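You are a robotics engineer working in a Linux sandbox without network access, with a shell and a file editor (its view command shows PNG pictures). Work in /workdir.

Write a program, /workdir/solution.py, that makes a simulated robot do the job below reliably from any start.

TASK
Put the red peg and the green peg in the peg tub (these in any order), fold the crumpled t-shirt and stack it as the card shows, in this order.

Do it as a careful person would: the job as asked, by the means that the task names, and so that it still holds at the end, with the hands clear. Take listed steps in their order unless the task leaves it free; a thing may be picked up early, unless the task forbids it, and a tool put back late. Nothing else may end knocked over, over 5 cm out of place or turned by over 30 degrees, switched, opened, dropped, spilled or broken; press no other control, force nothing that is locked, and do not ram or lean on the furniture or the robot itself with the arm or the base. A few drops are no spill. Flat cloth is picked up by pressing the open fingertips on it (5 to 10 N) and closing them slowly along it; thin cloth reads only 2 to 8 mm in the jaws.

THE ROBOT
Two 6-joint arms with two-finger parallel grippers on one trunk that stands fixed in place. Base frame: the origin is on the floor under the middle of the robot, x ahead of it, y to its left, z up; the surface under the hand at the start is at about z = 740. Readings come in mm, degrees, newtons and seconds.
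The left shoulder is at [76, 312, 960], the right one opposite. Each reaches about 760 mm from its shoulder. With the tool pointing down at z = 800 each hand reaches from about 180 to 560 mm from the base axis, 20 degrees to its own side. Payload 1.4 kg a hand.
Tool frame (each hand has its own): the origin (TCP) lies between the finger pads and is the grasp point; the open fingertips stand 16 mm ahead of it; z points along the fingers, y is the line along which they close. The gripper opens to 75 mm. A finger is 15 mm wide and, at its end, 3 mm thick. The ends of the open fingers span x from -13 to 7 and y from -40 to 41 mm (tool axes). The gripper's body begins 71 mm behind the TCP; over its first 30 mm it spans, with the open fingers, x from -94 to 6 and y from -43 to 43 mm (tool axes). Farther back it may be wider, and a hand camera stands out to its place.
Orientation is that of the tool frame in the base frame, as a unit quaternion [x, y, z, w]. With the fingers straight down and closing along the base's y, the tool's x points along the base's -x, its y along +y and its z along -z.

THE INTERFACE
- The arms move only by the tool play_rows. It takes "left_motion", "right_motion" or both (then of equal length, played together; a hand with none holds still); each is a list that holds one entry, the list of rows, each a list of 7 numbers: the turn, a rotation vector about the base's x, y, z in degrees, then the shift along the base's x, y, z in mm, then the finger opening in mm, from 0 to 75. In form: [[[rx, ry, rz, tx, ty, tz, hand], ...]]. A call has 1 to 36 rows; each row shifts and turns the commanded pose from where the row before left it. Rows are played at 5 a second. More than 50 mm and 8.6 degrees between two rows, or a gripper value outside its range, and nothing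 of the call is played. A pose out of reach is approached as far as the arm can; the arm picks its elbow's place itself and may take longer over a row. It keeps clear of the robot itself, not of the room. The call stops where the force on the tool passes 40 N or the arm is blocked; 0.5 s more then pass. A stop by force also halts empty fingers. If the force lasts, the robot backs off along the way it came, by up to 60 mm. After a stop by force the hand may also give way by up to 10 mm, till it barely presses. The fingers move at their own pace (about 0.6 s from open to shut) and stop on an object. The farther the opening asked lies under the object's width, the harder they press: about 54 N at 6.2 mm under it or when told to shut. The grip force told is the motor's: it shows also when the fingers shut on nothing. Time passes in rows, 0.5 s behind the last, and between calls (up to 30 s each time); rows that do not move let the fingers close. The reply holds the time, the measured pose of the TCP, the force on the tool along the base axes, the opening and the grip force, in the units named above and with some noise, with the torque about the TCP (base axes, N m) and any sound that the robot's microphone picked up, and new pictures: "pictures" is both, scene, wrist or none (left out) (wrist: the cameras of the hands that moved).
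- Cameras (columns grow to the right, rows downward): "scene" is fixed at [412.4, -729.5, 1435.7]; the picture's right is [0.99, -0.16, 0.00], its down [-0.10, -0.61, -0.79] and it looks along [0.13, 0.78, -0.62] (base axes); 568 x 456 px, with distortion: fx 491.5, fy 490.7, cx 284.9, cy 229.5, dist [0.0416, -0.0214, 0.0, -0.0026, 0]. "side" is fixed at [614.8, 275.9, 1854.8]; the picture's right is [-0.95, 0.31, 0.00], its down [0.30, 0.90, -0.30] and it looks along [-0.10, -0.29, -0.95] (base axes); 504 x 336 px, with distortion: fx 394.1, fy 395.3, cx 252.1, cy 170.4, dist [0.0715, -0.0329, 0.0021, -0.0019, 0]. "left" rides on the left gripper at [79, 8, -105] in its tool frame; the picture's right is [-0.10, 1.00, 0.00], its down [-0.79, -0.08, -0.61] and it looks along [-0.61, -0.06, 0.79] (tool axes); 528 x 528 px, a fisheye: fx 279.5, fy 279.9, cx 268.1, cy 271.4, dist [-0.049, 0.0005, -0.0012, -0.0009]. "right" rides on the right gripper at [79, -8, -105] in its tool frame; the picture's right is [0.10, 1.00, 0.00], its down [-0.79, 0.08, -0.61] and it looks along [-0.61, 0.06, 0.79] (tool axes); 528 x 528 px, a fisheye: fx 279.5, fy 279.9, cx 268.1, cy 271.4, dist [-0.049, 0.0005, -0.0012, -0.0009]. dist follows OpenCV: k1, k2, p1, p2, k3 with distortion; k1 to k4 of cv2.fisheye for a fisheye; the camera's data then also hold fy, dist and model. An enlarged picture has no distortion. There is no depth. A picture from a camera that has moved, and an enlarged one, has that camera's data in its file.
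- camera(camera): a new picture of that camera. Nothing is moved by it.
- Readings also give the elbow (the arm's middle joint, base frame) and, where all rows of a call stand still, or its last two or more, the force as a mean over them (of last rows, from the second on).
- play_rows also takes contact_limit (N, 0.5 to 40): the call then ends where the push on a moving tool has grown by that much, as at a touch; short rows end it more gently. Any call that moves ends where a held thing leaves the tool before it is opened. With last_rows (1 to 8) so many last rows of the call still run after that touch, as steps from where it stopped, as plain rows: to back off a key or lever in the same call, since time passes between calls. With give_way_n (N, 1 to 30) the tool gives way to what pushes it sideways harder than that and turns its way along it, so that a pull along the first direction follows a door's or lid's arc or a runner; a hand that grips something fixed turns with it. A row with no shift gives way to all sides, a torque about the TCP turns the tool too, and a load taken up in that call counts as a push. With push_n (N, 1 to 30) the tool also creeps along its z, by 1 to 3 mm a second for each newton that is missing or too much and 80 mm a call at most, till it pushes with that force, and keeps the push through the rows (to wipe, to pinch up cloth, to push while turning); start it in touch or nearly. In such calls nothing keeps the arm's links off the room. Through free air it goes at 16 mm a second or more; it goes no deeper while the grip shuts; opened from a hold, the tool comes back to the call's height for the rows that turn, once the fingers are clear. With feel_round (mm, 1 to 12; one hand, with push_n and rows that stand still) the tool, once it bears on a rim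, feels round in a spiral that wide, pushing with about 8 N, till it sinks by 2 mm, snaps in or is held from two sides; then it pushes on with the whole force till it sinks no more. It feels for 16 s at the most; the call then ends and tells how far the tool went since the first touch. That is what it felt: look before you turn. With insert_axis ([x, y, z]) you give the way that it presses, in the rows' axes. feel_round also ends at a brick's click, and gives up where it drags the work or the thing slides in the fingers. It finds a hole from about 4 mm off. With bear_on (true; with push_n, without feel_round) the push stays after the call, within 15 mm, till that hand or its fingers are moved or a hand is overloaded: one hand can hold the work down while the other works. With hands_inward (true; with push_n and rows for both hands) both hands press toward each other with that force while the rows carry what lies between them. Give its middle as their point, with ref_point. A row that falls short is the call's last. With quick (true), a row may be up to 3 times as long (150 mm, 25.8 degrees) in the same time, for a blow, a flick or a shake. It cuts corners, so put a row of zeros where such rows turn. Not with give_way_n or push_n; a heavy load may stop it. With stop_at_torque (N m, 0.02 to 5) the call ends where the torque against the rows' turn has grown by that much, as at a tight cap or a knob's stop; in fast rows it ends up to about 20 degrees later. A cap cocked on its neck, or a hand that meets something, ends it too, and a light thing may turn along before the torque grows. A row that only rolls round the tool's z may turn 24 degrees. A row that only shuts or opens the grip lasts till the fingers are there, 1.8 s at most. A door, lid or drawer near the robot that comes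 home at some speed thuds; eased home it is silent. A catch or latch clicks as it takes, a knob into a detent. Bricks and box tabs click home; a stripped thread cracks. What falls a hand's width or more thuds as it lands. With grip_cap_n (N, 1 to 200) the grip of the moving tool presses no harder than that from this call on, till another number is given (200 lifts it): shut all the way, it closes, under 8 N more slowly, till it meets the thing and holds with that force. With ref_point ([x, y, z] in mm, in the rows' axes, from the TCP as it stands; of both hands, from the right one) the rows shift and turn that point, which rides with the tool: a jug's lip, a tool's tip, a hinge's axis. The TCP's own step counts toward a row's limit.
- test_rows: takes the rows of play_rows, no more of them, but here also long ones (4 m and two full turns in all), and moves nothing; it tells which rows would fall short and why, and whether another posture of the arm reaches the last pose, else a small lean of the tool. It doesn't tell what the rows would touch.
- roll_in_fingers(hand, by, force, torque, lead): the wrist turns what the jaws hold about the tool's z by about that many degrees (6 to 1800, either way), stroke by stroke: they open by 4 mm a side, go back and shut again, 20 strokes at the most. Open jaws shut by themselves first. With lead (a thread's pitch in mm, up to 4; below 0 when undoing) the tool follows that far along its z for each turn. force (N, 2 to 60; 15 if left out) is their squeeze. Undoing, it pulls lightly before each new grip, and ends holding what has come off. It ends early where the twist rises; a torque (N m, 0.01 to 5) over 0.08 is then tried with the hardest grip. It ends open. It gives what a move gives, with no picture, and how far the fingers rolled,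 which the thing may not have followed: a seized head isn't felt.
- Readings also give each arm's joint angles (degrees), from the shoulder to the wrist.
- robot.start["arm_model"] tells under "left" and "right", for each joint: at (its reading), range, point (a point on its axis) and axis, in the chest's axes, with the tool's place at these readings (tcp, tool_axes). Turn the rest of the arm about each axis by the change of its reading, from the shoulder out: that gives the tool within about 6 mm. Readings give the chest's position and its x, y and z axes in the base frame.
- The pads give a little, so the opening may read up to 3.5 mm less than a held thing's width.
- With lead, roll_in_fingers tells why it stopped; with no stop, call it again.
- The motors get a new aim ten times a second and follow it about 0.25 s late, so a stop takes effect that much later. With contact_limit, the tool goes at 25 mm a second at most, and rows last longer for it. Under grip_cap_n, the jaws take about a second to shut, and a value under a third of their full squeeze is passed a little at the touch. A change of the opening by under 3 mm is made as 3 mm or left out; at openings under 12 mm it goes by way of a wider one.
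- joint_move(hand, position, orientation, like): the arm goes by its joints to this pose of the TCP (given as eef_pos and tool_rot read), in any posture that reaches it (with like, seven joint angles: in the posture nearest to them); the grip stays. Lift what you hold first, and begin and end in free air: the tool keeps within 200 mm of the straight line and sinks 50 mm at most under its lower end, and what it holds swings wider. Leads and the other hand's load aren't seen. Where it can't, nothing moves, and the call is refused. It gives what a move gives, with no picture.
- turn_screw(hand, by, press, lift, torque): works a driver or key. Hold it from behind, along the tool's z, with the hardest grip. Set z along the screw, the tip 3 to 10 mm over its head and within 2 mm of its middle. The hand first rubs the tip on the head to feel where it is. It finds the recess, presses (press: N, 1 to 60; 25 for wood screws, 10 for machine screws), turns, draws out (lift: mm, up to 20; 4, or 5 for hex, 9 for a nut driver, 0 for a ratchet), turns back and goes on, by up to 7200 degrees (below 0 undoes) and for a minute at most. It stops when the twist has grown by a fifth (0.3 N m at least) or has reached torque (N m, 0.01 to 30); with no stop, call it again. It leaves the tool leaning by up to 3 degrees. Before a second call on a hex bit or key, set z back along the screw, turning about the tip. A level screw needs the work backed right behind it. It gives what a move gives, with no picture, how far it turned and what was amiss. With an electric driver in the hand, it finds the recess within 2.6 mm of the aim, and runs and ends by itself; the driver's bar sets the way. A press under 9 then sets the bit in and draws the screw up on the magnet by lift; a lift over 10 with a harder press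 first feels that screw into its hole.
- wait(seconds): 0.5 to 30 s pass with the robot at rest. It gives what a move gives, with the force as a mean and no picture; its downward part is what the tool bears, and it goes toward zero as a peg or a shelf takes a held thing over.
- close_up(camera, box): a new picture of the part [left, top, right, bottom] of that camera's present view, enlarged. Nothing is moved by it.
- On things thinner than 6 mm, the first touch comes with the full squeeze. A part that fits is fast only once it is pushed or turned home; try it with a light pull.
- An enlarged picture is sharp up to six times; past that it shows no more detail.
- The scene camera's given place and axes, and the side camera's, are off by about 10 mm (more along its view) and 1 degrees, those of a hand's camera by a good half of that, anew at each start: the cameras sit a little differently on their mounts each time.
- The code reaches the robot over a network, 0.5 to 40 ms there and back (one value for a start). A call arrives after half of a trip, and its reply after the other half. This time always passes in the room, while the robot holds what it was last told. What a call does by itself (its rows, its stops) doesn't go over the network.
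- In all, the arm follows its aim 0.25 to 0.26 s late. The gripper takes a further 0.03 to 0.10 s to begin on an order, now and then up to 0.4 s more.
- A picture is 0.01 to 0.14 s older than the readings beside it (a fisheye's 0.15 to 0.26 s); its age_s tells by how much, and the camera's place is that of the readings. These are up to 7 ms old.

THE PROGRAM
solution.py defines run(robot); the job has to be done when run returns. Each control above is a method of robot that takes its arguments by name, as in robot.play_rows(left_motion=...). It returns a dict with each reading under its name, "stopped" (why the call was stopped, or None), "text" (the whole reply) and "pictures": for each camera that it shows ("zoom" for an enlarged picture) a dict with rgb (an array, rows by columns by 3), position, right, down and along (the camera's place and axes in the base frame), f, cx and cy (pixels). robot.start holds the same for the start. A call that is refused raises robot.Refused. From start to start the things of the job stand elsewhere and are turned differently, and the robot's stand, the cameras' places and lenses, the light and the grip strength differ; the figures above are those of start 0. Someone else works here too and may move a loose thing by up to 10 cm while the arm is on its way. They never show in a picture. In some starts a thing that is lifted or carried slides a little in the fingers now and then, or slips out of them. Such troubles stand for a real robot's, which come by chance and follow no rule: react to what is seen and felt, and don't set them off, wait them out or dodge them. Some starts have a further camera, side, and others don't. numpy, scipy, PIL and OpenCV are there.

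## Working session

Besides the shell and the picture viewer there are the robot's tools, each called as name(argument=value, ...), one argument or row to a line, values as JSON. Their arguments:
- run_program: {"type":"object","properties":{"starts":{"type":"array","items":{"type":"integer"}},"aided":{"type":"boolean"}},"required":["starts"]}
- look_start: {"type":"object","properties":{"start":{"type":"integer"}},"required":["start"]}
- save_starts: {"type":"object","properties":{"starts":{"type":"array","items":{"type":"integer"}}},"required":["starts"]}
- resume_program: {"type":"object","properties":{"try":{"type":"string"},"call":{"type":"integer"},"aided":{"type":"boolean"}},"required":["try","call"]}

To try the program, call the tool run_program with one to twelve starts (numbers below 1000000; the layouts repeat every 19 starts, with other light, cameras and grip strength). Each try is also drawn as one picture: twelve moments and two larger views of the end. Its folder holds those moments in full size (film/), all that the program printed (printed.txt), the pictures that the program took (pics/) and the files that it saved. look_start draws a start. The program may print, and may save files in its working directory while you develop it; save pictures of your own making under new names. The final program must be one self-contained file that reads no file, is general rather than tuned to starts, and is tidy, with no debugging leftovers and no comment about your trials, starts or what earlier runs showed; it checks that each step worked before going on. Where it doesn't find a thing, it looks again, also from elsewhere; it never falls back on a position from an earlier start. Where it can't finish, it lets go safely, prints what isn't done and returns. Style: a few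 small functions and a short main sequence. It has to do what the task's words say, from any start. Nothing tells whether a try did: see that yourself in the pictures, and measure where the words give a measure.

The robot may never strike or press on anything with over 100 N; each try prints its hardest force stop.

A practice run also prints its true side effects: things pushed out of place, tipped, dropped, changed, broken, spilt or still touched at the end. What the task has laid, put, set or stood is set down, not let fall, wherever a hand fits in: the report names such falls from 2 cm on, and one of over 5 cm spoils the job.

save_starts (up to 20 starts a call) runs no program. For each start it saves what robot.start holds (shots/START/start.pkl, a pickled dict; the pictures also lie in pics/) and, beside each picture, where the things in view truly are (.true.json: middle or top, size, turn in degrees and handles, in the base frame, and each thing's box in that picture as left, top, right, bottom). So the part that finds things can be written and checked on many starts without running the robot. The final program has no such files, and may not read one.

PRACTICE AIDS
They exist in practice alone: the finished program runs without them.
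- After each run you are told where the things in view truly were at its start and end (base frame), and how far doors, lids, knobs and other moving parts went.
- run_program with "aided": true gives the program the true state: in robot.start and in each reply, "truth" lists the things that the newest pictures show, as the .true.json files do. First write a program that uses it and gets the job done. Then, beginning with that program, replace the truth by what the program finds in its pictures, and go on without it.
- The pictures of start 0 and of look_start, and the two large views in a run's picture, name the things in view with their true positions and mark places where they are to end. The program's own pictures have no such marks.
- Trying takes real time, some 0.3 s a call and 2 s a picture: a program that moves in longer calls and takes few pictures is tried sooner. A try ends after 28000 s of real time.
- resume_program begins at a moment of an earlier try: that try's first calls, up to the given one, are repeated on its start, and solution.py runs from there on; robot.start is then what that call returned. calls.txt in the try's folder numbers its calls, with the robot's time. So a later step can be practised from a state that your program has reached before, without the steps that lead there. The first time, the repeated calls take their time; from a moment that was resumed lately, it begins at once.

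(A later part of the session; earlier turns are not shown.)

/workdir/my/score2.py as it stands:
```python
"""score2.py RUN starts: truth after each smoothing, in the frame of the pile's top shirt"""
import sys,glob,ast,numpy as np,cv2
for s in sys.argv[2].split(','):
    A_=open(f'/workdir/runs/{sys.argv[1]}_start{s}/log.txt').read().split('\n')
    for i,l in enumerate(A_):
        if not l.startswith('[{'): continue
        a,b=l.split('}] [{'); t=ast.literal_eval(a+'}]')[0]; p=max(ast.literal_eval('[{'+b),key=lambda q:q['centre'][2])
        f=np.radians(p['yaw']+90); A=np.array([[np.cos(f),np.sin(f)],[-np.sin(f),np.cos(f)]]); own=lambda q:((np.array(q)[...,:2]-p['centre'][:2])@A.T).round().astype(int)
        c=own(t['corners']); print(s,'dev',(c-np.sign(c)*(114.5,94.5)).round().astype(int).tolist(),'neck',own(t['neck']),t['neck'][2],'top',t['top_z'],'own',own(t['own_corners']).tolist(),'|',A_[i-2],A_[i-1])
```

run_program(
  starts=[20,21,24,25,26,29,30,32,33,35,36,37],
  aided=true,
)

```text
start 20: the program ran to its end; ended at 522 s after 336 calls; force stops 0; side effects: none; picture: runs/053_start20/film.png
truly, at the start (base frame, mm): red peg middle [544.0, 384.0, 747.0], turned 161.0 degrees; peg tub top [602.0, 241.0, 744.0], turned -93.0 degrees; green peg middle [524.0, 64.0, 747.0], turned -139.0 degrees; yellow t-shirt middle [431.0, -85.0, 768.0], its own corners (two of the hem, then the upper outer ends) [[399.0, -131.0, 741.0], [363.0, -20.0, 742.0], [358.0, -26.0, 742.0], [472.0, -118.0, 741.0]], the middle of its top edge [497.0, -49.0, 745.0], 19% lying open; folded yellow t-shirt middle [289.0, 263.0, 771.0], turned -81.0 degrees; folded yellow t-shirt middle [303.0, 264.0, 750.0], turned -83.0 degrees
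truly, at the end (base frame, mm): red peg middle [610.0, 256.0, 751.0], turned -79.0 degrees; peg tub top [602.0, 241.0, 744.0], turned -93.0 degrees; green peg middle [599.0, 230.0, 751.0], turned 103.0 degrees; yellow t-shirt middle [323.0, -361.0, 754.0], its own corners (two of the hem, then the upper outer ends) [[273.0, -470.0, 742.0], [280.0, -429.0, 744.0], [342.0, -95.0, 757.0], [344.0, -548.0, 741.0]], the middle of its top edge [429.0, -331.0, 745.0], 46% lying open; folded yellow t-shirt middle [289.0, 263.0, 771.0], turned -81.0 degrees; folded yellow t-shirt middle [303.0, 264.0, 750.0], turned -83.0 degrees; peg tub middle [602.0, 241.0, 762.0], turned -93.0 degrees
Not done: the t-shirt isn't folded and stacked.

start 21: the program ran to its end; ended at 530 s after 338 calls; force stops 0; side effects: none; picture: runs/053_start21/film.png
truly, at the start (base frame, mm): red peg middle [480.0, 167.0, 747.0], turned -90.0 degrees; peg tub top [523.0, 34.0, 744.0], turned -121.0 degrees; green peg middle [539.0, 221.0, 747.0], turned -96.0 degrees; yellow t-shirt middle [417.0, -168.0, 768.0], its own corners (two of the hem, then the upper outer ends) [[378.0, -209.0, 741.0], [358.0, -96.0, 742.0], [352.0, -100.0, 742.0], [452.0, -206.0, 741.0]], the middle of its top edge [487.0, -141.0, 745.0], 19% lying open; folded yellow t-shirt middle [280.0, 123.0, 771.0], turned -87.0 degrees; folded yellow t-shirt middle [293.0, 118.0, 750.0], turned -90.0 degrees; peg tub middle [523.0, 34.0, 762.0], turned -121.0 degrees
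truly, at the end (base frame, mm): red peg middle [523.0, 55.0, 751.0], turned -136.0 degrees; peg tub top [523.0, 34.0, 744.0], turned -121.0 degrees; green peg middle [517.0, 17.0, 751.0], turned -130.0 degrees; yellow t-shirt middle [334.0, -388.0, 750.0], its own corners (two of the hem, then the upper outer ends) [[188.0, -329.0, 755.0], [340.0, -218.0, 741.0], [335.0, -195.0, 765.0], [305.0, -646.0, 765.0]], the middle of its top edge [400.0, -435.0, 752.0], 46% lying open; folded yellow t-shirt middle [280.0, 123.0, 771.0], turned -87.0 degrees; folded yellow t-shirt middle [293.0, 118.0, 750.0], turned -90.0 degrees; peg tub middle [523.0, 34.0, 762.0], turned -121.0 degrees
Not done: the t-shirt isn't folded and stacked.

start 24: the program ran to its end; ended at 523 s after 343 calls; force stops 0; side effects: none; picture: runs/053_start24/film.png
truly, at the start (base frame, mm): red peg middle [478.0, 160.0, 747.0], turned -53.0 degrees; peg tub top [659.0, 115.0, 744.0], turned -81.0 degrees; green peg middle [555.0, -94.0, 747.0], turned 26.0 degrees; yellow t-shirt middle [395.0, -221.0, 768.0], its own corners (two of the hem, then the upper outer ends) [[379.0, -275.0, 741.0], [310.0, -182.0, 742.0], [306.0, -189.0, 742.0], [444.0, -239.0, 741.0]], the middle of its top edge [445.0, -165.0, 745.0], 19% lying open; folded yellow t-shirt middle [283.0, 70.0, 771.0], turned -85.0 degrees; folded yellow t-shirt middle [296.0, 66.0, 750.0], turned -88.0 degrees
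truly, at the end (base frame, mm): red peg middle [664.0, 131.0, 751.0], turned -46.0 degrees; peg tub top [659.0, 115.0, 744.0], turned -81.0 degrees; green peg middle [664.0, 102.0, 751.0], turned -44.0 degrees; yellow t-shirt middle [347.0, -364.0, 755.0], its own corners (two of the hem, then the upper outer ends) [[356.0, -105.0, 755.0], [252.0, -322.0, 749.0], [359.0, -501.0, 744.0], [325.0, -449.0, 762.0]], the middle of its top edge [333.0, -526.0, 748.0], 35% lying open; folded yellow t-shirt middle [282.0, 70.0, 771.0], turned -85.0 degrees; folded yellow t-shirt middle [296.0, 66.0, 750.0], turned -88.0 degrees
Not done: the t-shirt isn't folded and stacked.

start 25: the program ran to its end; ended at 524 s after 322 calls; force stops 0; side effects: none; picture: runs/053_start25/film.png
truly, at the start (base frame, mm): red peg middle [491.0, 198.0, 747.0], turned -164.0 degrees; peg tub top [558.0, 88.0, 744.0], turned -90.0 degrees; green peg middle [468.0, -95.0, 747.0], turned -135.0 degrees; yellow t-shirt middle [350.0, -276.0, 768.0], its own corners (two of the hem, then the upper outer ends) [[327.0, -327.0, 741.0], [270.0, -227.0, 742.0], [266.0, -233.0, 742.0], [396.0, -300.0, 741.0]], the middle of its top edge [406.0, -227.0, 745.0], 19% lying open; folded yellow t-shirt middle [287.0, 130.0, 771.0], turned -89.0 degrees; folded yellow t-shirt middle [298.0, 123.0, 750.0], turned -91.0 degrees; peg tub middle [558.0, 88.0, 762.0], turned -90.0 degrees
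truly, at the end (base frame, mm): red peg middle [553.0, 107.0, 751.0], turned -101.0 degrees; peg tub top [558.0, 88.0, 744.0], turned -90.0 degrees; green peg middle [555.0, 77.0, 766.0], turned -113.0 degrees; yellow t-shirt middle [353.0, -358.0, 757.0], its own corners (two of the hem, then the upper outer ends) [[326.0, -155.0, 753.0], [298.0, -302.0, 746.0], [296.0, -531.0, 741.0], [371.0, -371.0, 741.0]], the middle of its top edge [394.0, -474.0, 742.0], 41% lying open; folded yellow t-shirt middle [287.0, 130.0, 771.0], turned -89.0 degrees; folded yellow t-shirt middle [298.0, 123.0, 750.0], turned -91.0 degrees; peg tub middle [558.0, 88.0, 762.0], turned -90.0 degrees
Not done: the t-shirt isn't folded and stacked.

start 26: the program ran to its end; ended at 541 s after 320 calls; force stops 0; side effects: none; picture: runs/053_start26/film.png
truly, at the start (base frame, mm): red peg middle [656.0, 147.0, 747.0], turned -7.0 degrees; peg tub top [588.0, -114.0, 744.0], turned -103.0 degrees; green peg middle [392.0, -62.0, 747.0], turned -124.0 degrees; yellow t-shirt middle [483.0, -253.0, 768.0], its own corners (two of the hem, then the upper outer ends) [[471.0, -308.0, 741.0], [395.0, -222.0, 742.0], [392.0, -229.0, 742.0], [533.0, -267.0, 741.0]], the middle of its top edge [528.0, -193.0, 745.0], 19% lying open; folded yellow t-shirt middle [339.0, 109.0, 771.0], turned -86.0 degrees; peg tub middle [588.0, -114.0, 762.0], turned -103.0 degrees; folded yellow t-shirt middle [352.0, 104.0, 750.0], turned -89.0 degrees
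truly, at the end (base frame, mm): red peg middle [578.0, -89.0, 751.0], turned -55.0 degrees; peg tub top [583.0, -114.0, 744.0], turned -104.0 degrees; green peg middle [585.0, -136.0, 762.0], turned 90.0 degrees; yellow t-shirt middle [356.0, -397.0, 745.0], its own corners (two of the hem, then the upper outer ends) [[247.0, -146.0, 748.0], [472.0, -361.0, 747.0], [270.0, -649.0, 764.0], [528.0, -267.0, 744.0]], the middle of its top edge [466.0, -517.0, 742.0], 62% lying open; folded yellow t-shirt middle [339.0, 109.0, 771.0], turned -86.0 degrees; folded yellow t-shirt middle [352.0, 104.0, 750.0], turned -89.0 degrees
Not done: the t-shirt isn't folded and stacked.

start 29: the program ran to its end; ended at 528 s after 340 calls; force stops 0; side effects: none; picture: runs/053_start29/film.png
truly, at the start (base frame, mm): red peg middle [519.0, 255.0, 747.0], turned 139.0 degrees; peg tub top [606.0, -23.0, 744.0], turned -90.0 degrees; green peg middle [508.0, 20.0, 747.0], turned -102.0 degrees; yellow t-shirt middle [498.0, -250.0, 768.0], its own corners (two of the hem, then the upper outer ends) [[475.0, -301.0, 741.0], [420.0, -199.0, 742.0], [415.0, -206.0, 742.0], [544.0, -275.0, 741.0]], the middle of its top edge [556.0, -202.0, 745.0], 19% lying open; folded yellow t-shirt middle [336.0, 64.0, 771.0], turned -90.0 degrees; folded yellow t-shirt middle [347.0, 55.0, 750.0], turned -92.0 degrees
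truly, at the end (base frame, mm): red peg middle [596.0, -2.0, 751.0], turned 124.0 degrees; peg tub top [606.0, -23.0, 744.0], turned -90.0 degrees; green peg middle [619.0, -45.0, 751.0], turned -130.0 degrees; yellow t-shirt middle [337.0, -373.0, 756.0], its own corners (two of the hem, then the upper outer ends) [[315.0, -146.0, 742.0], [283.0, -250.0, 742.0], [325.0, -553.0, 743.0], [361.0, -425.0, 742.0]], the middle of its top edge [358.0, -487.0, 742.0], 41% lying open; folded yellow t-shirt middle [336.0, 64.0, 771.0], turned -90.0 degrees; folded yellow t-shirt middle [347.0, 55.0, 750.0], turned -92.0 degrees
Not done: the t-shirt isn't folded and stacked.

start 30: the program ran to its end; ended at 540 s after 342 calls; force stops 0; side effects: none; picture: runs/053_start30/film.png
truly, at the start (base frame, mm): red peg middle [514.0, 268.0, 747.0], turned 62.0 degrees; peg tub top [624.0, 158.0, 744.0], turned -73.0 degrees; green peg middle [583.0, -59.0, 747.0], turned -95.0 degrees; yellow t-shirt middle [472.0, -200.0, 768.0], its own corners (two of the hem, then the upper outer ends) [[454.0, -253.0, 741.0], [389.0, -158.0, 742.0], [385.0, -165.0, 742.0], [521.0, -220.0, 741.0]], the middle of its top edge [525.0, -147.0, 745.0], 19% lying open; folded yellow t-shirt middle [338.0, 93.0, 771.0], turned -81.0 degrees; folded yellow t-shirt middle [352.0, 92.0, 750.0], turned -84.0 degrees
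truly, at the end (base frame, mm): red peg middle [615.0, 177.0, 751.0], turned -55.0 degrees; peg tub top [624.0, 158.0, 744.0], turned -73.0 degrees; green peg middle [639.0, 143.0, 761.0], turned -59.0 degrees; yellow t-shirt middle [325.0, -345.0, 758.0], its own corners (two of the hem, then the upper outer ends) [[309.0, -435.0, 772.0], [307.0, -414.0, 741.0], [309.0, -525.0, 751.0], [336.0, -97.0, 748.0]], the middle of its top edge [276.0, -281.0, 762.0], 30% lying open; folded yellow t-shirt middle [338.0, 93.0, 771.0], turned -81.0 degrees; folded yellow t-shirt middle [352.0, 92.0, 750.0], turned -84.0 degrees
Not done: the t-shirt isn't folded and stacked.

start 32: the program ran to its end; ended at 530 s after 348 calls; force stops 0; side effects: none; picture: runs/053_start32/film.png
truly, at the start (base frame, mm): red peg middle [458.0, 167.0, 747.0], turned -80.0 degrees; peg tub top [564.0, 155.0, 744.0], turned -69.0 degrees; green peg middle [591.0, -87.0, 747.0], turned 108.0 degrees; yellow t-shirt middle [398.0, -207.0, 768.0], its own corners (two of the hem, then the upper outer ends) [[356.0, -245.0, 741.0], [347.0, -129.0, 742.0], [340.0, -133.0, 742.0], [430.0, -249.0, 741.0]], the middle of its top edge [471.0, -187.0, 745.0], 19% lying open; folded yellow t-shirt middle [278.0, 148.0, 771.0], turned -89.0 degrees; folded yellow t-shirt middle [289.0, 140.0, 750.0], turned -92.0 degrees; peg tub middle [564.0, 155.0, 762.0], turned -69.0 degrees
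truly, at the end (base frame, mm): red peg middle [557.0, 170.0, 751.0], turned -99.0 degrees; peg tub top [564.0, 155.0, 744.0], turned -69.0 degrees; green peg middle [577.0, 146.0, 751.0], turned 96.0 degrees; yellow t-shirt middle [357.0, -421.0, 756.0], its own corners (two of the hem, then the upper outer ends) [[281.0, -272.0, 746.0], [403.0, -260.0, 742.0], [375.0, -435.0, 788.0], [323.0, -430.0, 745.0]], the middle of its top edge [358.0, -604.0, 742.0], 33% lying open; folded yellow t-shirt middle [278.0, 148.0, 771.0], turned -89.0 degrees; folded yellow t-shirt middle [289.0, 140.0, 750.0], turned -92.0 degrees; peg tub middle [564.0, 155.0, 762.0], turned -69.0 degrees
Not done: the t-shirt isn't folded and stacked.

start 33: the program ran to its end; ended at 540 s after 344 calls; force stops 0; side effects: none; picture: runs/053_start33/film.png
truly, at the start (base frame, mm): red peg middle [543.0, 275.0, 747.0], turned -105.0 degrees; peg tub top [651.0, 265.0, 744.0], turned -113.0 degrees; green peg middle [620.0, 32.0, 747.0], turned 142.0 degrees; yellow t-shirt middle [484.0, -160.0, 768.0], its own corners (two of the hem, then the upper outer ends) [[450.0, -205.0, 741.0], [418.0, -94.0, 742.0], [412.0, -99.0, 742.0], [524.0, -194.0, 741.0]], the middle of its top edge [551.0, -126.0, 745.0], 19% lying open; folded yellow t-shirt middle [336.0, 216.0, 771.0], turned -89.0 degrees; folded yellow t-shirt middle [347.0, 208.0, 750.0], turned -91.0 degrees
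truly, at the end (base frame, mm): red peg middle [659.0, 278.0, 751.0], turned -166.0 degrees; peg tub top [651.0, 265.0, 744.0], turned -113.0 degrees; green peg middle [642.0, 245.0, 751.0], turned -157.0 degrees; yellow t-shirt middle [342.0, -369.0, 753.0], its own corners (two of the hem, then the upper outer ends) [[295.0, -310.0, 745.0], [318.0, -265.0, 742.0], [298.0, -181.0, 757.0], [348.0, -633.0, 754.0]], the middle of its top edge [385.0, -394.0, 757.0], 40% lying open; folded yellow t-shirt middle [336.0, 216.0, 771.0], turned -89.0 degrees; folded yellow t-shirt middle [347.0, 208.0, 750.0], turned -91.0 degrees
Not done: the t-shirt isn't folded and stacked.

start 35: the program ran to its end; ended at 535 s after 335 calls; force stops 0; side effects: none; picture: runs/053_start35/film.png
truly, at the start (base frame, mm): red peg middle [516.0, 502.0, 747.0], turned -102.0 degrees; peg tub top [601.0, 369.0, 744.0], turned -85.0 degrees; green peg middle [550.0, 220.0, 747.0], turned -38.0 degrees; yellow t-shirt middle [496.0, 47.0, 768.0], its own corners (two of the hem, then the upper outer ends) [[495.0, -10.0, 741.0], [404.0, 62.0, 742.0], [402.0, 55.0, 742.0], [548.0, 42.0, 741.0]], the middle of its top edge [531.0, 113.0, 745.0], 19% lying open; folded yellow t-shirt middle [335.0, 381.0, 771.0], turned -87.0 degrees; folded yellow t-shirt middle [348.0, 375.0, 750.0], turned -89.0 degrees
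truly, at the end (base frame, mm): red peg middle [607.0, 381.0, 751.0], turned -56.0 degrees; peg tub top [601.0, 368.0, 744.0], turned -85.0 degrees; green peg middle [601.0, 347.0, 761.0], turned -92.0 degrees; yellow t-shirt middle [367.0, -372.0, 745.0], its own corners (two of the hem, then the upper outer ends) [[425.0, -110.0, 747.0], [309.0, -223.0, 746.0], [253.0, -562.0, 765.0], [571.0, -372.0, 741.0]], the middle of its top edge [419.0, -544.0, 743.0], 80% lying open; folded yellow t-shirt middle [335.0, 381.0, 771.0], turned -87.0 degrees; folded yellow t-shirt middle [348.0, 375.0, 750.0], turned -89.0 degrees; peg tub middle [601.0, 368.0, 762.0], turned -85.0 degrees
Not done: the t-shirt isn't folded and stacked.

start 36: the program ran to its end; ended at 539 s after 334 calls; force stops 0; side effects: none; picture: runs/053_start36/film.png
truly, at the start (base frame, mm): red peg middle [552.0, 112.0, 747.0], turned -114.0 degrees; peg tub top [583.0, -26.0, 744.0], turned -28.0 degrees; green peg middle [567.0, 277.0, 747.0], turned 164.0 degrees; yellow t-shirt middle [463.0, -197.0, 768.0], its own corners (two of the hem, then the upper outer ends) [[438.0, -247.0, 741.0], [386.0, -144.0, 742.0], [382.0, -150.0, 742.0], [508.0, -224.0, 741.0]], the middle of its top edge [523.0, -152.0, 745.0], 19% lying open; peg tub middle [583.0, -26.0, 762.0], turned -28.0 degrees; folded yellow t-shirt middle [313.0, 180.0, 771.0], turned -88.0 degrees; folded yellow t-shirt middle [324.0, 173.0, 750.0], turned -91.0 degrees
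truly, at the end (base frame, mm): red peg middle [572.0, -13.0, 751.0], turned 152.0 degrees; peg tub top [583.0, -26.0, 744.0], turned -28.0 degrees; green peg middle [597.0, -40.0, 751.0], turned 157.0 degrees; yellow t-shirt middle [358.0, -378.0, 751.0], its own corners (two of the hem, then the upper outer ends) [[309.0, -217.0, 745.0], [282.0, -255.0, 751.0], [264.0, -571.0, 759.0], [487.0, -304.0, 743.0]], the middle of its top edge [424.0, -534.0, 742.0], 57% lying open; folded yellow t-shirt middle [313.0, 180.0, 771.0], turned -88.0 degrees; folded yellow t-shirt middle [324.0, 173.0, 750.0], turned -91.0 degrees
Not done: the t-shirt isn't folded and stacked.

start 37: the program ran to its end; ended at 527 s after 336 calls; force stops 0; side effects: none; picture: runs/053_start37/film.png
truly, at the start (base frame, mm): red peg middle [522.0, 191.0, 747.0], turned 64.0 degrees; peg tub top [669.0, 175.0, 744.0], turned -83.0 degrees; green peg middle [620.0, -22.0, 747.0], turned -67.0 degrees; yellow t-shirt middle [403.0, -144.0, 768.0], its own corners (two of the hem, then the upper outer ends) [[401.0, -200.0, 741.0], [311.0, -127.0, 742.0], [309.0, -134.0, 742.0], [455.0, -149.0, 741.0]], the middle of its top edge [438.0, -77.0, 745.0], 19% lying open; folded yellow t-shirt middle [337.0, 170.0, 771.0], turned -91.0 degrees; folded yellow t-shirt middle [347.0, 161.0, 750.0], turned -93.0 degrees
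truly, at the end (base frame, mm): red peg middle [673.0, 186.0, 751.0], turned -45.0 degrees; peg tub top [669.0, 175.0, 744.0], turned -83.0 degrees; green peg middle [670.0, 149.0, 751.0], turned -26.0 degrees; yellow t-shirt middle [396.0, -417.0, 748.0], its own corners (two of the hem, then the upper outer ends) [[396.0, -244.0, 742.0], [251.0, -261.0, 753.0], [275.0, -591.0, 752.0], [634.0, -429.0, 744.0]], the middle of its top edge [434.0, -579.0, 742.0], 75% lying open; folded yellow t-shirt middle [337.0, 170.0, 771.0], turned -91.0 degrees; folded yellow t-shirt middle [347.0, 161.0, 750.0], turned -93.0 degrees
Not done: the t-shirt isn't folded and stacked.
```

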